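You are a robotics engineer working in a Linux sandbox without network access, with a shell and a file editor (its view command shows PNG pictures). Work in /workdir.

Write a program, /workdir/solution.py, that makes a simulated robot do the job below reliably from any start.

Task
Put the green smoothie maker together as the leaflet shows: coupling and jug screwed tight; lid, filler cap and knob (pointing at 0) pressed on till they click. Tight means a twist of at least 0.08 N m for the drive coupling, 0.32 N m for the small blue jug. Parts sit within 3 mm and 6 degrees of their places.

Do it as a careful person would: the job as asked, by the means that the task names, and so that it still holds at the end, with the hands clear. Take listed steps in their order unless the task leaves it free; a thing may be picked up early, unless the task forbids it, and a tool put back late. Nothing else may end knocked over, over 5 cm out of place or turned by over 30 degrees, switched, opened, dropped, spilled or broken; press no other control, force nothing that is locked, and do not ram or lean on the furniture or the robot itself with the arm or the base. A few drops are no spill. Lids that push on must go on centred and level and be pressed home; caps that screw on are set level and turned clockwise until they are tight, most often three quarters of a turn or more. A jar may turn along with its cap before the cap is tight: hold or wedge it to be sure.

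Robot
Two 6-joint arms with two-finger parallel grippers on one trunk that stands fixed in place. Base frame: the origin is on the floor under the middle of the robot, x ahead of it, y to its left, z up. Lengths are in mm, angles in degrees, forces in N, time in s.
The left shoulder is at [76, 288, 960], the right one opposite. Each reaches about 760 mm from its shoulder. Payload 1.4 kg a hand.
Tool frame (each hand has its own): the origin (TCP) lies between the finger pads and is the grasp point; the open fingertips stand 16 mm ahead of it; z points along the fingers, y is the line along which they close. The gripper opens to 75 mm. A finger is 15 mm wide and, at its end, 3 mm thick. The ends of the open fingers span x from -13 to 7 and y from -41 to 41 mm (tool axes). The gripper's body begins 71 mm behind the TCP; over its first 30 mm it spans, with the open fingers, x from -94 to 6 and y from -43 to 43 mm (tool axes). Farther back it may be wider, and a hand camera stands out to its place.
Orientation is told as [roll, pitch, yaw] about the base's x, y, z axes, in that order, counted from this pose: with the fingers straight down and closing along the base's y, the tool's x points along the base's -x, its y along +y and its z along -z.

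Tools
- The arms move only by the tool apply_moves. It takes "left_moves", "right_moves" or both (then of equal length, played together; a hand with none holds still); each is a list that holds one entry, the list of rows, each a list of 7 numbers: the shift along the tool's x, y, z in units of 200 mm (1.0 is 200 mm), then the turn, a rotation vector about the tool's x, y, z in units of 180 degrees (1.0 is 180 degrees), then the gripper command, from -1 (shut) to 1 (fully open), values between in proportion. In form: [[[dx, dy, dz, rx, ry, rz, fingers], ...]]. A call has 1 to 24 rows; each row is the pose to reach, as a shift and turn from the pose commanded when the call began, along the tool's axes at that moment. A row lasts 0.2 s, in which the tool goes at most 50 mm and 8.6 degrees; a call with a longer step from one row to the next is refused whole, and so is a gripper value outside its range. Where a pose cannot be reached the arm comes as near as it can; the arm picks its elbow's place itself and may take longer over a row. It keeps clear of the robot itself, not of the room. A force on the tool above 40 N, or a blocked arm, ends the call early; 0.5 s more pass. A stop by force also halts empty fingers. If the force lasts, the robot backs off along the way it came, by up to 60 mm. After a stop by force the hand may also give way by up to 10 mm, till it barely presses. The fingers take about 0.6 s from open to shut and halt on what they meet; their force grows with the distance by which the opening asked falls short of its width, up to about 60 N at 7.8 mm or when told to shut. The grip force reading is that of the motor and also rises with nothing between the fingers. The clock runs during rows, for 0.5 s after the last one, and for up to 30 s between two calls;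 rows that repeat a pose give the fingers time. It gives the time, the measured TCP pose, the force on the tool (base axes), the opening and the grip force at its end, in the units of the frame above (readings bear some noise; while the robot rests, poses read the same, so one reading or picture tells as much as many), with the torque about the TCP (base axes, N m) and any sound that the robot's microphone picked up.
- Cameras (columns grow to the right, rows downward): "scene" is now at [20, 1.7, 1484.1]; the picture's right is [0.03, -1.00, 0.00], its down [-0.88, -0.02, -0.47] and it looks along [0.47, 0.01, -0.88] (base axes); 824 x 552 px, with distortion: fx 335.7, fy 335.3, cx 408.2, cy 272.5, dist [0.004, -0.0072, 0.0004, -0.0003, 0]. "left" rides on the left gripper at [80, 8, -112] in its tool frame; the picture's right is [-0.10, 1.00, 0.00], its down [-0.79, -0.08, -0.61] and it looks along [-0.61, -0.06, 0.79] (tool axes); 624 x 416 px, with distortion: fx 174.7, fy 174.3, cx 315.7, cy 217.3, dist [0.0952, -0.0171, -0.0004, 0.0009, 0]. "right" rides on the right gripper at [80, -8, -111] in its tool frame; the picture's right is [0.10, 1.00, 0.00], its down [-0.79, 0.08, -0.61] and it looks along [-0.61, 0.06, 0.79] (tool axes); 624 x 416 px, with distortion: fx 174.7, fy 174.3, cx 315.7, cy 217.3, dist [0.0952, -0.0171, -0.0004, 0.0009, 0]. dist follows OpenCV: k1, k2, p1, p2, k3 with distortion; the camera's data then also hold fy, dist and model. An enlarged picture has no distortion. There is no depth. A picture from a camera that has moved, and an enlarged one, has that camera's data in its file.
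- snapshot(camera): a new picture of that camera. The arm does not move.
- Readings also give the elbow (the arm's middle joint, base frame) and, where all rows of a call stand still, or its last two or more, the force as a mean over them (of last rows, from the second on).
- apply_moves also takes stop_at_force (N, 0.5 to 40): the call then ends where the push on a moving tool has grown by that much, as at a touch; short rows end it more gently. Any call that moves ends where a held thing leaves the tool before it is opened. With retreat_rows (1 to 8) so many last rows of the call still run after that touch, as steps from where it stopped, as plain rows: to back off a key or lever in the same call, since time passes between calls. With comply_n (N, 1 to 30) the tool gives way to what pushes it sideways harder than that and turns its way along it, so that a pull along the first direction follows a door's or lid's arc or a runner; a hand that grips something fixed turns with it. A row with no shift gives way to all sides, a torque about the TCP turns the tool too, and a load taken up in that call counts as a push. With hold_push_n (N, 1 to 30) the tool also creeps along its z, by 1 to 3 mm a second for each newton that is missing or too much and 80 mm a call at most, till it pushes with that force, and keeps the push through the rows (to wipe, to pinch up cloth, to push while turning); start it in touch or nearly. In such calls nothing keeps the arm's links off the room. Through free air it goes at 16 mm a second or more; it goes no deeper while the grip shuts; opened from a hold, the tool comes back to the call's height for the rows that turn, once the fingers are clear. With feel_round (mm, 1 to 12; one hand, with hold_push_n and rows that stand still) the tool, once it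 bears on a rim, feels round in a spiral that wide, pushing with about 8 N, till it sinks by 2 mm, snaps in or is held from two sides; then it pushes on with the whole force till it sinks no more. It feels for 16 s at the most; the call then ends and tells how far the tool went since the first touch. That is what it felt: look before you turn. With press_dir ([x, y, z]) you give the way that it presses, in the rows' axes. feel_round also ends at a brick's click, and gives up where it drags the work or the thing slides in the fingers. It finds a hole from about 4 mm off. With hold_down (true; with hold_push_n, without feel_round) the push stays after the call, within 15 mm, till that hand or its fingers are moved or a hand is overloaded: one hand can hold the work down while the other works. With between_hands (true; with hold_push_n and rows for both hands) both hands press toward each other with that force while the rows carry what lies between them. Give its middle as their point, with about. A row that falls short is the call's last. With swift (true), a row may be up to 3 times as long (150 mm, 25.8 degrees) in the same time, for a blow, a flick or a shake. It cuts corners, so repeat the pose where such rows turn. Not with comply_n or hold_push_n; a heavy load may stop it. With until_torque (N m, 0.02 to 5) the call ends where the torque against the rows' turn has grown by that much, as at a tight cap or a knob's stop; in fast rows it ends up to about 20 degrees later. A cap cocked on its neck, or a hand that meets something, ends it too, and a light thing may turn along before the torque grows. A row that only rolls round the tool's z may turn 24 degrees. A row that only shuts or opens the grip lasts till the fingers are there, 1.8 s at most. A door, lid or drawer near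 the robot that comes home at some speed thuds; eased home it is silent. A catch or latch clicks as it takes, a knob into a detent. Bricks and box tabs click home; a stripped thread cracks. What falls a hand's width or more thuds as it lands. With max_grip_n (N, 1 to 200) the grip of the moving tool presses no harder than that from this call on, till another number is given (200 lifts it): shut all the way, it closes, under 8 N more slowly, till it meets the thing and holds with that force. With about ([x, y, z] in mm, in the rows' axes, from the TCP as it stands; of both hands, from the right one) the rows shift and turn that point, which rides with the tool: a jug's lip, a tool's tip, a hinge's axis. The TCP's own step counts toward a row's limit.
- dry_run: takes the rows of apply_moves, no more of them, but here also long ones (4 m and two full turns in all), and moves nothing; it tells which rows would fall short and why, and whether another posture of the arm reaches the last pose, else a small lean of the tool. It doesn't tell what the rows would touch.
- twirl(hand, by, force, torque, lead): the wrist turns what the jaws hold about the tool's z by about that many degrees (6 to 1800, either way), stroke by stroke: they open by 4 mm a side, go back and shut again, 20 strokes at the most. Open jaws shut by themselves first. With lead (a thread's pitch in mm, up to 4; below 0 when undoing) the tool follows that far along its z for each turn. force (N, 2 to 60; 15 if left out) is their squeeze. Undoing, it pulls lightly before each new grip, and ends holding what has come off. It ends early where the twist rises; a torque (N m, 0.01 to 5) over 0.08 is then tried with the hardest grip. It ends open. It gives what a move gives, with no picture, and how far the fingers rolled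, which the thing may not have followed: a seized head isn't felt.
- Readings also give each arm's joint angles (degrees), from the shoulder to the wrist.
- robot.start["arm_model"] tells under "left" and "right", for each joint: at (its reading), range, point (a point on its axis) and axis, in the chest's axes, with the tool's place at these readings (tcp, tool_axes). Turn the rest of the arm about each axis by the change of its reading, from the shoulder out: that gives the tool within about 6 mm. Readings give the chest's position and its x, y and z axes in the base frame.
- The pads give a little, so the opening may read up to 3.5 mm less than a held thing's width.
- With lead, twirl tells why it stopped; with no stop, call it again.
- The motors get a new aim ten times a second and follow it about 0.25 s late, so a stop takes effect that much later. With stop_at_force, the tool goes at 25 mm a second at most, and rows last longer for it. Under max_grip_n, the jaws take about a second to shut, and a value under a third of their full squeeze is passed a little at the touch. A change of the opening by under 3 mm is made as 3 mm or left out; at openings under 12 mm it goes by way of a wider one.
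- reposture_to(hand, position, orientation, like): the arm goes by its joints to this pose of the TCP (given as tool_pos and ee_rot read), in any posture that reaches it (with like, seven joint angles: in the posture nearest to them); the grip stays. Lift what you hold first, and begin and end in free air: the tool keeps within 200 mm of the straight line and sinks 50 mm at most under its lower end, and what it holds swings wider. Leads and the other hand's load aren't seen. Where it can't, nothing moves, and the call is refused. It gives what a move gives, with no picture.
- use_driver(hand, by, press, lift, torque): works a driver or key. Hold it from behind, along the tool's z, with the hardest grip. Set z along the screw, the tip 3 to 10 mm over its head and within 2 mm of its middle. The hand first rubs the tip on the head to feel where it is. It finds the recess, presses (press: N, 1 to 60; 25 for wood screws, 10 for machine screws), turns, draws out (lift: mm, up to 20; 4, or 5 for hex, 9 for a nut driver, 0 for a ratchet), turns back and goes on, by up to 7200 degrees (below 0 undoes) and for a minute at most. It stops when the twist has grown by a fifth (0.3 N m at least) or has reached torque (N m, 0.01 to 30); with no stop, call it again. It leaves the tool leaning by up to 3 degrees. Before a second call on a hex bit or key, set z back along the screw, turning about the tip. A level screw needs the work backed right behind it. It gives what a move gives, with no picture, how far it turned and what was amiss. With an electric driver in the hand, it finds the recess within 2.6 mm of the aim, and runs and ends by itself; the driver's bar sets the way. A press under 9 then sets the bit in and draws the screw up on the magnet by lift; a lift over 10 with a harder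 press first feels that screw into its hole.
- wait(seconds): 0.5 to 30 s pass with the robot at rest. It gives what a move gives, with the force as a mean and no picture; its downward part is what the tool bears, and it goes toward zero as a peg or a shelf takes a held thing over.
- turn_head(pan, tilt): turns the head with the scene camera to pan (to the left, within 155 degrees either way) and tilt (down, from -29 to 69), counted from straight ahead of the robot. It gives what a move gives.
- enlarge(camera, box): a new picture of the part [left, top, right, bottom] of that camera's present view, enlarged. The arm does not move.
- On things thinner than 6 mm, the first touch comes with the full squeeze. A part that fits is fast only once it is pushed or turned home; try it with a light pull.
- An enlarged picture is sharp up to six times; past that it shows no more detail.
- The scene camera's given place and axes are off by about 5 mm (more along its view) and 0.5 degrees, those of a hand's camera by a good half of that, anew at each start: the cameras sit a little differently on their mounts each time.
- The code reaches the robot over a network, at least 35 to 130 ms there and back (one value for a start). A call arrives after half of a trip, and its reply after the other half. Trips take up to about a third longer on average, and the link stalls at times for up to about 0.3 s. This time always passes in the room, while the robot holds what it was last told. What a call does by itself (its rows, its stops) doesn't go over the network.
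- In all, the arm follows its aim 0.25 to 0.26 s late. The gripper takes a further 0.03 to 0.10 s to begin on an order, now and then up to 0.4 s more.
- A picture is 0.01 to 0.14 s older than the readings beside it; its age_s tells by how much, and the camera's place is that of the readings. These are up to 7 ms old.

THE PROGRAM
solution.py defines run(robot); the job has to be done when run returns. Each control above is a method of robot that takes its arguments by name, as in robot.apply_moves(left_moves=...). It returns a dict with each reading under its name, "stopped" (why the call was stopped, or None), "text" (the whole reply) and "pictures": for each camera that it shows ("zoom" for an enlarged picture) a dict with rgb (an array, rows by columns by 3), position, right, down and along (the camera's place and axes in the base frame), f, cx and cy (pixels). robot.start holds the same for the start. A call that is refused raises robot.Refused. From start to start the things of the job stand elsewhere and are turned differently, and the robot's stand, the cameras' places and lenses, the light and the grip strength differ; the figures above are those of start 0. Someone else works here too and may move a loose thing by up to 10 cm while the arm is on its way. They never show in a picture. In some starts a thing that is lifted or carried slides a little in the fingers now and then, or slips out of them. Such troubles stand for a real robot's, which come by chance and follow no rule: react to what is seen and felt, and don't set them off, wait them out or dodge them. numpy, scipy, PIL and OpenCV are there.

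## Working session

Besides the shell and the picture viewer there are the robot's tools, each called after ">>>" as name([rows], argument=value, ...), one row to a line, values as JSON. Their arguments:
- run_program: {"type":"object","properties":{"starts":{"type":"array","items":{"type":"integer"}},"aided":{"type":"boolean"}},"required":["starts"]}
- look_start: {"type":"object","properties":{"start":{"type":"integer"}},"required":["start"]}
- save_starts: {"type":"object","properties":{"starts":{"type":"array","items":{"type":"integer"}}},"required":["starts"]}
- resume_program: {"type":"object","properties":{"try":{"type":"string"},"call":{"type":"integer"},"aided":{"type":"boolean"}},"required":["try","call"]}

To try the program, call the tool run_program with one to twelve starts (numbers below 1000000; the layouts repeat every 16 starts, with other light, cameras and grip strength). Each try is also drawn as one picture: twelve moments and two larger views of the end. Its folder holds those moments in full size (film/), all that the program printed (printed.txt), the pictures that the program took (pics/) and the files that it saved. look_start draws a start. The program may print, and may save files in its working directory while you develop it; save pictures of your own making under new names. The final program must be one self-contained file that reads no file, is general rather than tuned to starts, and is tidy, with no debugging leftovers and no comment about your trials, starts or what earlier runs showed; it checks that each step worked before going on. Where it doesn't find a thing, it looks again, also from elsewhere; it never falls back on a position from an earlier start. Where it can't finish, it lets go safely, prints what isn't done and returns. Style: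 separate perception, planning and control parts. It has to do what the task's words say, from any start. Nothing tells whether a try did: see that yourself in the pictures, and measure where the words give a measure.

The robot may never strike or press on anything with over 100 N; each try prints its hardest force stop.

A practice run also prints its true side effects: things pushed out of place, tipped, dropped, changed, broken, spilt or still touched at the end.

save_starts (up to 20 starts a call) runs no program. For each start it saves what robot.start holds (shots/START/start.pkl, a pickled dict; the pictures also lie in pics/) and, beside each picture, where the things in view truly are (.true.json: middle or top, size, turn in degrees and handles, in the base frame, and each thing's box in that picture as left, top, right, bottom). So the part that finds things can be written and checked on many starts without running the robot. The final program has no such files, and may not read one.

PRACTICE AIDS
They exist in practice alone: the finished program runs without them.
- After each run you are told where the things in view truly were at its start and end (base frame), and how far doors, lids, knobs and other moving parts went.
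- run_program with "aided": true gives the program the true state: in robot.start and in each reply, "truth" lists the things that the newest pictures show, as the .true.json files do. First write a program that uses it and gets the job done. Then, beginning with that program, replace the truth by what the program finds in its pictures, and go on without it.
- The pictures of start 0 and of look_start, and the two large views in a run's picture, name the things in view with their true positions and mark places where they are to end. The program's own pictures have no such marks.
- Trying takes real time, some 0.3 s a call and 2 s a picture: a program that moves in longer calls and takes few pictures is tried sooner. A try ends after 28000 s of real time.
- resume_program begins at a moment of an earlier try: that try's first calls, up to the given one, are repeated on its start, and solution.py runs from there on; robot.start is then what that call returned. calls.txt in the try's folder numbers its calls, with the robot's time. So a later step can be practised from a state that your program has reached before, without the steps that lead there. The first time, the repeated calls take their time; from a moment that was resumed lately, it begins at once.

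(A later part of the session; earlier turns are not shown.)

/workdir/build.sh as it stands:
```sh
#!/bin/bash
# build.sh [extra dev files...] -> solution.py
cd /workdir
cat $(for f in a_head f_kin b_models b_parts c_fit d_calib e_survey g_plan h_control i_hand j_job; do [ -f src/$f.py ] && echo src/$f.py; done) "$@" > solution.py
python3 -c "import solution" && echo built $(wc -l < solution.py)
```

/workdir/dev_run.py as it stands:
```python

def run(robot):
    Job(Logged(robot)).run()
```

>>> resume_program(try="036_start187", call=545, aided=true)

```text
start 187: the program ran to its end; ended at 971 s after 206 calls; force stops 0; side effects: none; picture: runs/043_start187/film.png
truly, at the start (base frame, mm): green motor base middle [492.0, -121.0, 792.0], turned -82.0 degrees; jug foot middle [568.0, 185.0, 760.0], turned 5.0 degrees; sealing ring middle [560.0, 82.0, 754.0], turned -88.0 degrees; speed knob middle [431.0, 264.0, 753.0], turned 93.0 degrees; drive coupling middle [465.0, 79.0, 750.0], turned -88.0 degrees; small blue jug middle [552.0, -441.0, 819.0], turned 83.0 degrees; small black lid middle [478.0, -297.0, 759.0], turned -97.0 degrees; yellow filler cap middle [434.0, -456.0, 758.0], turned -97.0 degrees; baking tray middle [514.0, -380.0, 746.0], turned -97.0 degrees; baking tray middle [518.0, 141.0, 746.0], turned -88.0 degrees
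truly, at the end (base frame, mm): green motor base middle [476.0, -82.0, 792.0], turned -83.0 degrees; jug foot middle [511.0, -77.0, 848.0], turned -83.0 degrees; sealing ring middle [512.0, -77.0, 854.0], turned -111.0 degrees; speed knob middle [418.0, -89.0, 783.0], turned -83.0 degrees; small blue jug middle [512.0, -55.0, 931.0], turned -92.0 degrees; small black lid middle [473.0, -293.0, 759.0], turned -95.0 degrees; yellow filler cap middle [434.0, -456.0, 758.0], turned -97.0 degrees; baking tray middle [518.0, 141.0, 746.0], turned -88.0 degrees; baking tray middle [514.0, -380.0, 746.0], turned -97.0 degrees
True
```

```bash
cd /workdir; grep "^plan\|TROUBLE\|^reach\|^held" runs/043_start187/log.txt | cut -c1-150 | head -14; ./build.sh harness.py dev_run.py; rm -rf src_v9; cp -r src src_v9
```

```text
plan jug 1.5589652723020615 (np.int64(-60), np.int64(25), 1) 106.0417096301934
plan stop jug [ 559.3 -423.4  744. ] 3.181607211999258 (np.int64(-55), np.int64(20), 1) 40
plan stop jug [ 559.3 -423.4  744. ] 3.18299563330544 (np.int64(-55), np.int64(15), 1) 45
reach jug [-1.1  0.7  3.2]
held jug [ 580.4 -318.7  801.2] yaw -72.5 tilt 80.8 q 0.73 522 moved [-0.1 -0.1 -0.1] true jug [ 524.9 -373.8  708. ] yaw -49.0 tilt 81
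plan jug 1.6066606288992298 (np.int64(-15), np.int64(25), -1) 82.12796742879772
reach jug [ 0.1 -0.3 -0. ]
held jug [ 555.3 -420.   766.2] yaw -44.1 tilt 1.1 q 0.82 486 moved [-0.1  0.2  0.1] true jug [ 552.8 -423.6  765. ] yaw -32.0 tilt 1
held jug [513.2 -75.8 885.1] yaw 13.4 tilt 0.4 q 0.78 481 moved [-0.1 -0.3  0.2] true jug [504.1 -79.8 882. ] yaw 13.0 tilt 0
held jug [517.4 -73.5 860.7] yaw 1.0 tilt 0.7 q 0.80 460 moved [ 0.1 -0.1 -0.1] true jug [512.5 -78.  858. ] yaw 0.0 tilt 1
reach jug [-0.1  0.1  0.1]
reach jug [-0.3 -0.3  0.2]
reach jug [-0.4 -0.4  0.3]
reach jug [-1.4 -0.7  2.7]
built 2350
```

>>> run_program(starts=[208,209,210,211,212,213,214,215,216,217,218,219], aided=true)

```text
start 208: the program ran to its end; ended at 915 s after 760 calls; force stops 0; side effects: none; picture: runs/044_start208/film.png
truly, at the start (base frame, mm): green motor base middle [425.0, -21.0, 792.0], turned -56.0 degrees; jug foot middle [306.0, 281.0, 760.0], turned 83.0 degrees; sealing ring middle [352.0, 182.0, 754.0], turned -45.0 degrees; speed knob middle [183.0, 162.0, 753.0], turned -115.0 degrees; drive coupling middle [285.0, 115.0, 750.0], turned -45.0 degrees; small blue jug middle [730.0, -208.0, 819.0], turned 144.0 degrees; small black lid middle [569.0, -201.0, 759.0], turned -36.0 degrees; yellow filler cap middle [685.0, -318.0, 758.0], turned -36.0 degrees; baking tray middle [282.0, 197.0, 746.0], turned -45.0 degrees; leaflet middle [632.0, 345.0, 873.0], turned -34.0 degrees
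truly, at the end (base frame, mm): green motor base middle [423.0, -20.0, 792.0], turned -59.0 degrees; jug foot middle [453.0, -1.0, 848.0], turned 121.0 degrees; sealing ring middle [453.0, -2.0, 854.0], turned -123.0 degrees; speed knob middle [373.0, -50.0, 783.0], turned -59.0 degrees; drive coupling middle [453.0, -1.0, 838.0], turned -48.0 degrees; small blue jug middle [443.0, 18.0, 931.0], turned -63.0 degrees; small black lid middle [453.0, -1.0, 1011.0], turned -10.0 degrees; yellow filler cap middle [453.0, -1.0, 1032.0], turned -1.0 degrees; baking tray middle [282.0, 197.0, 746.0], turned -45.0 degrees; leaflet middle [632.0, 345.0, 873.0], turned -34.0 degrees
ring: the ring does not sit right
The smoothie maker is put together.

start 209: the program ran to its end; ended at 807 s after 664 calls; force stops 0; side effects: none; picture: runs/044_start209/film.png
truly, at the start (base frame, mm): green motor base middle [609.0, -7.0, 792.0], turned -86.0 degrees; jug foot middle [592.0, 282.0, 760.0], turned 75.0 degrees; sealing ring middle [575.0, 179.0, 754.0], turned -87.0 degrees; speed knob middle [454.0, 260.0, 753.0], turned -32.0 degrees; drive coupling middle [480.0, 173.0, 750.0], turned -87.0 degrees; small blue jug middle [614.0, -336.0, 819.0], turned 96.0 degrees; small black lid middle [510.0, -213.0, 759.0], turned -84.0 degrees; yellow filler cap middle [503.0, -378.0, 758.0], turned -84.0 degrees; baking tray middle [563.0, -285.0, 746.0], turned -84.0 degrees; baking tray middle [531.0, 236.0, 746.0], turned -87.0 degrees
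truly, at the end (base frame, mm): green motor base middle [469.0, -4.0, 792.0], turned -90.0 degrees; jug foot middle [504.0, -4.0, 848.0], turned 89.0 degrees; sealing ring middle [504.0, -4.0, 854.0], turned -114.0 degrees; speed knob middle [411.0, -4.0, 783.0], turned -90.0 degrees; drive coupling middle [505.0, -4.0, 838.0], turned -95.0 degrees; small blue jug middle [521.0, 9.0, 931.0], turned -140.0 degrees; small black lid middle [504.0, -4.0, 1011.0], turned -60.0 degrees; yellow filler cap middle [504.0, -4.0, 1032.0], turned -38.0 degrees; baking tray middle [531.0, 236.0, 746.0], turned -87.0 degrees; baking tray middle [563.0, -285.0, 746.0], turned -84.0 degrees
The smoothie maker is put together.

start 210: the program ran to its end; ended at 758 s after 635 calls; force stops 0; side effects: none; picture: runs/044_start210/film.png
truly, at the start (base frame, mm): green motor base middle [458.0, 6.0, 792.0], turned 139.0 degrees; jug foot middle [295.0, 265.0, 760.0], turned 131.0 degrees; sealing ring middle [351.0, 162.0, 754.0], turned -42.0 degrees; speed knob middle [210.0, 117.0, 753.0], turned -124.0 degrees; drive coupling middle [287.0, 92.0, 750.0], turned -42.0 degrees; small blue jug middle [703.0, -198.0, 819.0], turned 136.0 degrees; small black lid middle [544.0, -168.0, 759.0], turned -44.0 degrees; yellow filler cap middle [643.0, -300.0, 758.0], turned -44.0 degrees; baking tray middle [280.0, 173.0, 746.0], turned -42.0 degrees; leaflet middle [554.0, 343.0, 873.0], turned -60.0 degrees
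truly, at the end (base frame, mm): green motor base middle [459.0, 6.0, 792.0], turned 138.0 degrees; jug foot middle [434.0, -19.0, 848.0], turned 138.0 degrees; sealing ring middle [434.0, -19.0, 854.0], turned -119.0 degrees; speed knob middle [497.0, 50.0, 783.0], turned 140.0 degrees; drive coupling middle [435.0, -20.0, 838.0], turned -28.0 degrees; small blue jug middle [433.0, 2.0, 931.0], turned -86.0 degrees; small black lid middle [434.0, -19.0, 1011.0], turned -25.0 degrees; yellow filler cap middle [434.0, -19.0, 1032.0], turned -9.0 degrees; baking tray middle [280.0, 173.0, 746.0], turned -42.0 degrees; leaflet middle [554.0, 343.0, 873.0], turned -60.0 degrees
The smoothie maker is put together.

start 211: the program ran to its end; ended at 868 s after 777 calls; force stops 0; side effects: none; picture: runs/044_start211/film.png
truly, at the start (base frame, mm): green motor base middle [411.0, -28.0, 792.0], turned 132.0 degrees; jug foot middle [279.0, 299.0, 760.0], turned 128.0 degrees; sealing ring middle [355.0, 177.0, 754.0], turned -43.0 degrees; speed knob middle [220.0, 129.0, 753.0], turned -93.0 degrees; drive coupling middle [290.0, 108.0, 750.0], turned -43.0 degrees; small blue jug middle [730.0, -171.0, 819.0], turned 140.0 degrees; small black lid middle [569.0, -155.0, 759.0], turned -40.0 degrees; yellow filler cap middle [679.0, -278.0, 758.0], turned -40.0 degrees; baking tray middle [284.0, 190.0, 746.0], turned -43.0 degrees; leaflet middle [562.0, 325.0, 873.0], turned -47.0 degrees
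truly, at the end (base frame, mm): green motor base middle [455.0, -68.0, 792.0], turned 126.0 degrees; jug foot middle [426.0, -88.0, 848.0], turned 126.0 degrees; sealing ring middle [425.0, -88.0, 854.0], turned -124.0 degrees; speed knob middle [502.0, -33.0, 783.0], turned 128.0 degrees; drive coupling middle [426.0, -89.0, 838.0], turned -39.0 degrees; small blue jug middle [418.0, -68.0, 931.0], turned -69.0 degrees; small black lid middle [426.0, -88.0, 1011.0], turned -24.0 degrees; yellow filler cap middle [426.0, -88.0, 1032.0], turned -10.0 degrees; baking tray middle [284.0, 190.0, 746.0], turned -43.0 degrees; leaflet middle [562.0, 325.0, 873.0], turned -47.0 degrees
The smoothie maker is put together.

start 212: the program ran to its end; ended at 885 s after 787 calls; force stops 0; side effects: none; picture: runs/044_start212/film.png
truly, at the start (base frame, mm): green motor base middle [499.0, -116.0, 792.0], turned -96.0 degrees; jug foot middle [518.0, 157.0, 760.0], turned 171.0 degrees; sealing ring middle [546.0, 71.0, 754.0], turned -88.0 degrees; speed knob middle [444.0, 247.0, 753.0], turned -107.0 degrees; drive coupling middle [451.0, 67.0, 750.0], turned -88.0 degrees; small blue jug middle [601.0, -466.0, 819.0], turned 95.0 degrees; small black lid middle [499.0, -340.0, 759.0], turned -85.0 degrees; yellow filler cap middle [489.0, -505.0, 758.0], turned -85.0 degrees; baking tray middle [551.0, -414.0, 746.0], turned -85.0 degrees; baking tray middle [504.0, 129.0, 746.0], turned -88.0 degrees
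truly, at the end (base frame, mm): green motor base middle [478.0, -82.0, 792.0], turned -93.0 degrees; jug foot middle [513.0, -86.0, 848.0], turned 87.0 degrees; sealing ring middle [512.0, -86.0, 854.0], turned -105.0 degrees; speed knob middle [420.0, -79.0, 783.0], turned -94.0 degrees; drive coupling middle [513.0, -85.0, 838.0], turned -110.0 degrees; small blue jug middle [528.0, -70.0, 931.0], turned -135.0 degrees; small black lid middle [513.0, -86.0, 1011.0], turned -55.0 degrees; yellow filler cap middle [513.0, -86.0, 1032.0], turned -35.0 degrees; baking tray middle [551.0, -414.0, 746.0], turned -85.0 degrees
coupling: the seat of the coupling is out of reach
The smoothie maker is put together.

start 213: the program ran to its end; ended at 933 s after 842 calls; force stops 0; side effects: none; picture: runs/044_start213/film.png
truly, at the start (base frame, mm): green motor base middle [481.0, -99.0, 792.0], turned -88.0 degrees; jug foot middle [617.0, 226.0, 760.0], turned 60.0 degrees; sealing ring middle [578.0, 80.0, 754.0], turned -90.0 degrees; speed knob middle [512.0, 155.0, 753.0], turned 109.0 degrees; drive coupling middle [483.0, 80.0, 750.0], turned -90.0 degrees; small blue jug middle [564.0, -461.0, 819.0], turned 92.0 degrees; small black lid middle [470.0, -330.0, 759.0], turned -88.0 degrees; yellow filler cap middle [450.0, -494.0, 758.0], turned -88.0 degrees; baking tray middle [538.0, 140.0, 746.0], turned -90.0 degrees; baking tray middle [517.0, -406.0, 746.0], turned -88.0 degrees
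truly, at the end (base frame, mm): green motor base middle [480.0, -96.0, 792.0], turned -91.0 degrees; jug foot middle [516.0, -98.0, 848.0], turned 89.0 degrees; sealing ring middle [516.0, -98.0, 854.0], turned -116.0 degrees; speed knob middle [421.0, -95.0, 783.0], turned -90.0 degrees; drive coupling middle [515.0, -96.0, 838.0], turned -113.0 degrees; small blue jug middle [531.0, -83.0, 931.0], turned -135.0 degrees; small black lid middle [516.0, -98.0, 1011.0], turned -44.0 degrees; yellow filler cap middle [516.0, -98.0, 1033.0], turned -38.0 degrees; baking tray middle [517.0, -406.0, 746.0], turned -88.0 degrees
ring: the seat of the ring is out of reach
The smoothie maker is put together.

start 214: the program ran to its end; ended at 891 s after 732 calls; force stops 0; side effects: none; picture: runs/044_start214/film.png
truly, at the start (base frame, mm): green motor base middle [512.0, -16.0, 792.0], turned -74.0 degrees; jug foot middle [569.0, 348.0, 760.0], turned 132.0 degrees; sealing ring middle [528.0, 180.0, 754.0], turned -90.0 degrees; speed knob middle [423.0, 336.0, 753.0], turned 1.0 degrees; drive coupling middle [433.0, 180.0, 750.0], turned -90.0 degrees; small blue jug middle [498.0, -355.0, 819.0], turned 90.0 degrees; small black lid middle [408.0, -221.0, 759.0], turned -90.0 degrees; yellow filler cap middle [383.0, -384.0, 758.0], turned -90.0 degrees; baking tray middle [453.0, -299.0, 746.0], turned -90.0 degrees; baking tray middle [488.0, 240.0, 746.0], turned -90.0 degrees
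truly, at the end (base frame, mm): green motor base middle [437.0, -8.0, 792.0], turned -78.0 degrees; jug foot middle [471.0, 0.0, 848.0], turned 102.0 degrees; sealing ring middle [471.0, 1.0, 854.0], turned -111.0 degrees; speed knob middle [380.0, -21.0, 783.0], turned -78.0 degrees; drive coupling middle [472.0, -1.0, 838.0], turned -104.0 degrees; small blue jug middle [486.0, 15.0, 931.0], turned -136.0 degrees; small black lid middle [471.0, 0.0, 1011.0], turned -70.0 degrees; yellow filler cap middle [471.0, 0.0, 1032.0], turned -40.0 degrees; baking tray middle [453.0, -299.0, 746.0], turned -90.0 degrees; baking tray middle [488.0, 239.0, 746.0], turned -90.0 degrees
The smoothie maker is put together.

start 215: the program ran to its end; ended at 795 s after 644 calls; force stops 0; side effects: none; picture: runs/044_start215/film.png
truly, at the start (base frame, mm): green motor base middle [528.0, -18.0, 792.0], turned -97.0 degrees; jug foot middle [542.0, 311.0, 760.0], turned 28.0 degrees; sealing ring middle [574.0, 174.0, 754.0], turned -88.0 degrees; speed knob middle [438.0, 225.0, 753.0], turned 137.0 degrees; drive coupling middle [479.0, 171.0, 750.0], turned -88.0 degrees; small blue jug middle [570.0, -326.0, 819.0], turned 91.0 degrees; small black lid middle [477.0, -194.0, 759.0], turned -89.0 degrees; yellow filler cap middle [455.0, -357.0, 758.0], turned -89.0 degrees; baking tray middle [524.0, -271.0, 746.0], turned -89.0 degrees; baking tray middle [533.0, 232.0, 746.0], turned -88.0 degrees
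truly, at the end (base frame, mm): green motor base middle [448.0, -15.0, 792.0], turned -96.0 degrees; jug foot middle [483.0, -18.0, 848.0], turned -96.0 degrees; sealing ring middle [482.0, -19.0, 854.0], turned -109.0 degrees; speed knob middle [390.0, -9.0, 783.0], turned -96.0 degrees; small blue jug middle [651.0, -253.0, 785.0], turned 33.0 degrees; small black lid middle [477.0, -194.0, 759.0], turned -89.0 degrees; yellow filler cap middle [455.0, -357.0, 758.0], turned -89.0 degrees; baking tray middle [524.0, -271.0, 746.0], turned -89.0 degrees; baking tray middle [533.0, 232.0, 746.0], turned -88.0 degrees
knob: the base is not where it was
jug: stopped in row 6 (right hand): the held thing left the tool
jug: the jug is not where it was
jug: the jug and its seat are not both within reach
jug: the jug and its seat are not both within reach
jug: the jug and its seat are not both within reach
jug: the jug and its seat are not both within reach
jug: the jug and its seat are not both within reach
jug: the jug and its seat are not both within reach
Not done: jug, lid, cap

start 216: the program ran to its end; ended at 749 s after 654 calls; force stops 0; side effects: none; picture: runs/044_start216/film.png
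truly, at the start (base frame, mm): green motor base middle [542.0, 43.0, 792.0], turned -83.0 degrees; jug foot middle [578.0, 350.0, 760.0], turned -70.0 degrees; sealing ring middle [578.0, 230.0, 754.0], turned -90.0 degrees; speed knob middle [489.0, 318.0, 753.0], turned 73.0 degrees; drive coupling middle [483.0, 230.0, 750.0], turned -90.0 degrees; small blue jug middle [612.0, -314.0, 819.0], turned 82.0 degrees; small black lid middle [542.0, -168.0, 759.0], turned -98.0 degrees; yellow filler cap middle [494.0, -326.0, 758.0], turned -98.0 degrees; baking tray middle [575.0, -252.0, 746.0], turned -98.0 degrees; baking tray middle [538.0, 290.0, 746.0], turned -90.0 degrees
truly, at the end (base frame, mm): green motor base middle [480.0, -5.0, 792.0], turned -88.0 degrees; jug foot middle [515.0, -5.0, 848.0], turned -89.0 degrees; sealing ring middle [514.0, -5.0, 854.0], turned -111.0 degrees; speed knob middle [422.0, -6.0, 783.0], turned -88.0 degrees; small blue jug middle [535.0, 4.0, 931.0], turned -154.0 degrees; small black lid middle [515.0, -5.0, 1011.0], turned -83.0 degrees; yellow filler cap middle [515.0, -5.0, 1032.0], turned -63.0 degrees; baking tray middle [538.0, 290.0, 746.0], turned -90.0 degrees
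The smoothie maker is put together.

start 217: the program ran to its end; ended at 771 s after 660 calls; force stops 0; side effects: none; picture: runs/044_start217/film.png
truly, at the start (base frame, mm): green motor base middle [582.0, -69.0, 792.0], turned 95.0 degrees; jug foot middle [598.0, 254.0, 760.0], turned -40.0 degrees; sealing ring middle [552.0, 120.0, 754.0], turned -96.0 degrees; speed knob middle [455.0, 320.0, 753.0], turned -125.0 degrees; drive coupling middle [457.0, 130.0, 750.0], turned -96.0 degrees; small blue jug middle [617.0, -389.0, 819.0], turned 104.0 degrees; small black lid middle [497.0, -280.0, 759.0], turned -76.0 degrees; yellow filler cap middle [512.0, -444.0, 758.0], turned -76.0 degrees; baking tray middle [559.0, -345.0, 746.0], turned -76.0 degrees; baking tray middle [518.0, 184.0, 746.0], turned -96.0 degrees
truly, at the end (base frame, mm): green motor base middle [457.0, -71.0, 792.0], turned 120.0 degrees; jug foot middle [425.0, -89.0, 848.0], turned -60.0 degrees; sealing ring middle [425.0, -89.0, 854.0], turned -127.0 degrees; speed knob middle [508.0, -42.0, 783.0], turned 119.0 degrees; drive coupling middle [426.0, -89.0, 838.0], turned -109.0 degrees; small blue jug middle [443.0, -77.0, 931.0], turned -144.0 degrees; small black lid middle [425.0, -89.0, 1011.0], turned -63.0 degrees; yellow filler cap middle [425.0, -89.0, 1032.0], turned -31.0 degrees; baking tray middle [559.0, -345.0, 746.0], turned -76.0 degrees
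The smoothie maker is put together.

start 218: the program ran to its end; ended at 782 s after 693 calls; force stops 0; side effects: none; picture: runs/044_start218/film.png
truly, at the start (base frame, mm): green motor base middle [505.0, -4.0, 792.0], turned -85.0 degrees; jug foot middle [559.0, 310.0, 760.0], turned -172.0 degrees; sealing ring middle [528.0, 180.0, 754.0], turned -90.0 degrees; speed knob middle [421.0, 314.0, 753.0], turned -131.0 degrees; drive coupling middle [433.0, 180.0, 750.0], turned -90.0 degrees; small blue jug middle [568.0, -336.0, 819.0], turned 93.0 degrees; small black lid middle [472.0, -205.0, 759.0], turned -87.0 degrees; yellow filler cap middle [454.0, -369.0, 758.0], turned -87.0 degrees; baking tray middle [488.0, 240.0, 746.0], turned -90.0 degrees; baking tray middle [520.0, -281.0, 746.0], turned -87.0 degrees
truly, at the end (base frame, mm): green motor base middle [428.0, 4.0, 792.0], turned -85.0 degrees; jug foot middle [463.0, 6.0, 848.0], turned 95.0 degrees; sealing ring middle [462.0, 6.0, 854.0], turned -107.0 degrees; speed knob middle [369.0, 0.0, 783.0], turned -84.0 degrees; drive coupling middle [463.0, 7.0, 838.0], turned -100.0 degrees; small blue jug middle [478.0, 21.0, 931.0], turned -137.0 degrees; small black lid middle [463.0, 6.0, 1011.0], turned -44.0 degrees; yellow filler cap middle [463.0, 6.0, 1032.0], turned -43.0 degrees; baking tray middle [490.0, 240.0, 746.0], turned -90.0 degrees; baking tray middle [520.0, -281.0, 746.0], turned -87.0 degrees
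knob: the base is not where it was
The smoothie maker is put together.

start 219: the program ran to its end; ended at 883 s after 739 calls; force stops 0; side effects: none; picture: runs/044_start219/film.png
truly, at the start (base frame, mm): green motor base middle [492.0, -121.0, 792.0], turned -82.0 degrees; jug foot middle [568.0, 185.0, 760.0], turned 5.0 degrees; sealing ring middle [560.0, 82.0, 754.0], turned -88.0 degrees; speed knob middle [431.0, 264.0, 753.0], turned 93.0 degrees; drive coupling middle [465.0, 79.0, 750.0], turned -88.0 degrees; small blue jug middle [552.0, -441.0, 819.0], turned 83.0 degrees; small black lid middle [478.0, -297.0, 759.0], turned -97.0 degrees; yellow filler cap middle [434.0, -456.0, 758.0], turned -97.0 degrees; baking tray middle [514.0, -380.0, 746.0], turned -97.0 degrees; baking tray middle [518.0, 141.0, 746.0], turned -88.0 degrees
truly, at the end (base frame, mm): green motor base middle [469.0, -75.0, 792.0], turned -80.0 degrees; jug foot middle [505.0, -69.0, 848.0], turned -81.0 degrees; sealing ring middle [505.0, -68.0, 854.0], turned -128.0 degrees; speed knob middle [412.0, -85.0, 783.0], turned -81.0 degrees; drive coupling middle [504.0, -69.0, 838.0], turned -94.0 degrees; small blue jug middle [520.0, -54.0, 931.0], turned -137.0 degrees; small black lid middle [505.0, -69.0, 1011.0], turned -67.0 degrees; yellow filler cap middle [505.0, -69.0, 1032.0], turned -42.0 degrees; baking tray middle [514.0, -380.0, 746.0], turned -97.0 degrees
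The smoothie maker is put together.
```

```bash
cd /workdir; diff -rq src src_v9; grep -n -B7 -A32 "TROUBLE jug stopped" runs/044_start215/log.txt | grep -v "find [blc]\|repos" | cut -c1-175; grep -l "left the tool" runs/0[234]*_start*/log.txt | while read f; do echo $f $(grep "TROUBLE.*left the tool" $f | cut -c9-40); done
```

```text
642-reach jug [-0.4  0.4 -0.3]
643-  #476 t552.5 apply {'max_grip_n': 200} r rows 1 p[ 567.6 -250.5  893.7] F[-1.3  0.   0.1] T[0.04, -0.01, 0.01] w4.0/55 
644-look jug [ 572.3 -305.3  743.8] yaw -87.2 tilt 0.3 q 0.77 532 moved [-0.4  0.3 -0.2] true jug [ 569.6 -304.5  744. ] yaw -89.0 tilt 0
645-  #478 t554.1 apply  r rows 3 p[ 567.3 -250.6  917.7] F[-0.5  0.8 -2.4] T[0.11, -0.02, -0.02] w4.0/55 
646-held jug [ 571.7 -305.4  767.7] yaw -87.1 tilt 0.4 q 0.79 532 moved [-0.  -0.  -0.1] true jug [ 568.6 -303.5  766. ] yaw -89.0 tilt 0
647-  #480 t556.8 apply  r rows 18 p[ 577.5 -250.   997.4] F[0.8 0.1 0. ] T[0.04, 0.01, -0.01] w0.0/43 stopped in row 6 (right hand): the held thing left the tool; the command
649:TROUBLE jug stopped in row 6 (right hand): the held thing left the tool
650-  #482 t558.6 apply  r rows 1 p[ 577.5 -249.6  997.3] F[0.2 0.8 0.2] T[0.01, 0.04, 0.02] w24.0/0 
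651-  #483 t562.2 apply  r rows 15 p[ 226.5 -431.8 1002.7] F[ 1.8 -0.4  0.6] T[-0.02, -0.01, -0.02] w24.0/0 
654-  #486 t565.0 turn_ {'pan': 0, 'tilt': 57} 
656-find jug [ 589.  -305.8] [ 643.4 -180.   790. ] yaw -118.8 tilt 89.4 q 0.00 true jug [ 669.  -241.3  700. ] yaw -147.0 tilt 90
657-find jug [ 629. -228.] [ 644.  -180.2  789.4] yaw -118.7 tilt 89.3 q 0.00 true jug [ 669.  -241.3  700. ] yaw -147.0 tilt 90
660-plan jug 1.5271310185365947 (np.int64(-15), np.int64(30), -1) 38.93352813598926
661-  #494 t575.9 apply  r rows 12 p[ 560.1 -353.4  943.9] F[-0.5  0.2 -0.9] T[-0.01, -0.01, 0.02] w40.0/0 
662-look jug [ 616.1 -294.1  763.8] yaw 120.8 tilt 0.7 q 0.33 535 moved [27.  11.7 19.8] true jug [ 669.  -241.3  700. ] yaw -147.0 tilt 90
663-  #496 t578.8 apply  r rows 3 p[ 560.2 -353.3  944. ] F[-1.9 -0.7 -0.7] T[0.03, -0.02, 0.02] w40.0/0 
664-look jug [ 615.6 -294.1  764.1] yaw 135.8 tilt 1.4 q 0.31 529 moved [26.6 11.7 20.1] true jug [ 669.  -241.3  700. ] yaw -147.0 tilt 90
665-TROUBLE jug the jug is not where it was
666-  #498 t585.0 apply  r rows 17 p[ 225.4 -432.  1000.7] F[1.6 0.6 1.4] T[-0.04, 0.02, -0.01] w40.0/0 
669-  #501 t587.7 turn_ {'pan': 0, 'tilt': 57} 
671-find jug [ 629. -228.] [ 643.9 -180.2  789.4] yaw -118.7 tilt 89.3 q 0.00 true jug [ 669.  -241.3  700. ] yaw -147.0 tilt 90
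674-  #508 t596.6 apply  r rows 15 p[ 285.1 -189.4  933.5] F[-1.9  0.5 -0.2] T[0.01, 0.0, 0.03] w75.0/0 
675-  #510 t599.3 apply  r rows 8 p[ 358.  -340.3  959.6] F[-0.8  0.3 -0.6] T[0.02, 0.02, -0.04] w75.0/0 
676-find jug [ 632. -261.] [ 631.9 -177.4  788.9] yaw -120.6 tilt 89.3 q 0.63 true jug [ 669.  -241.3  700. ] yaw -147.0 tilt 90
677-plan jug -inf (np.int64(-180), np.int64(-45), -1) 155.7649178161272
678-  #513 t606.9 apply  r rows 8 p[ 226.2 -432.2 1000.3] F[1.6 0.1 0.4] T[-0.03, -0.02, -0.01] w75.0/0 
679-  #514 t608.0 turn_ {'pan': 0, 'tilt': 57} 
681-find jug [ 631.9 -177.4] [ 644.7 -180.4  788.8] yaw -118.7 tilt 89.3 q 0.00 true jug [ 669.  -241.3  700. ] yaw -147.0 tilt 90
runs/024_start119/log.txt ring stopped in row 6 (left hand
runs/028_start119/log.txt coupling stopped in row 3 (left
runs/028_start123/log.txt coupling stopped in row 2 (left
runs/028_start124/log.txt ring stopped in row 1 (left hand jug stopped in row 4 (right hand
runs/031_start148/log.txt coupling stopped in row 3 (left
runs/036_start179/log.txt jug stopped in row 8 (right hand
runs/036_start187/log.txt jug stopped in row 5 (right hand
runs/040_start187/log.txt
runs/041_start187/log.txt
runs/044_start215/log.txt jug stopped in row 6 (right hand
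```

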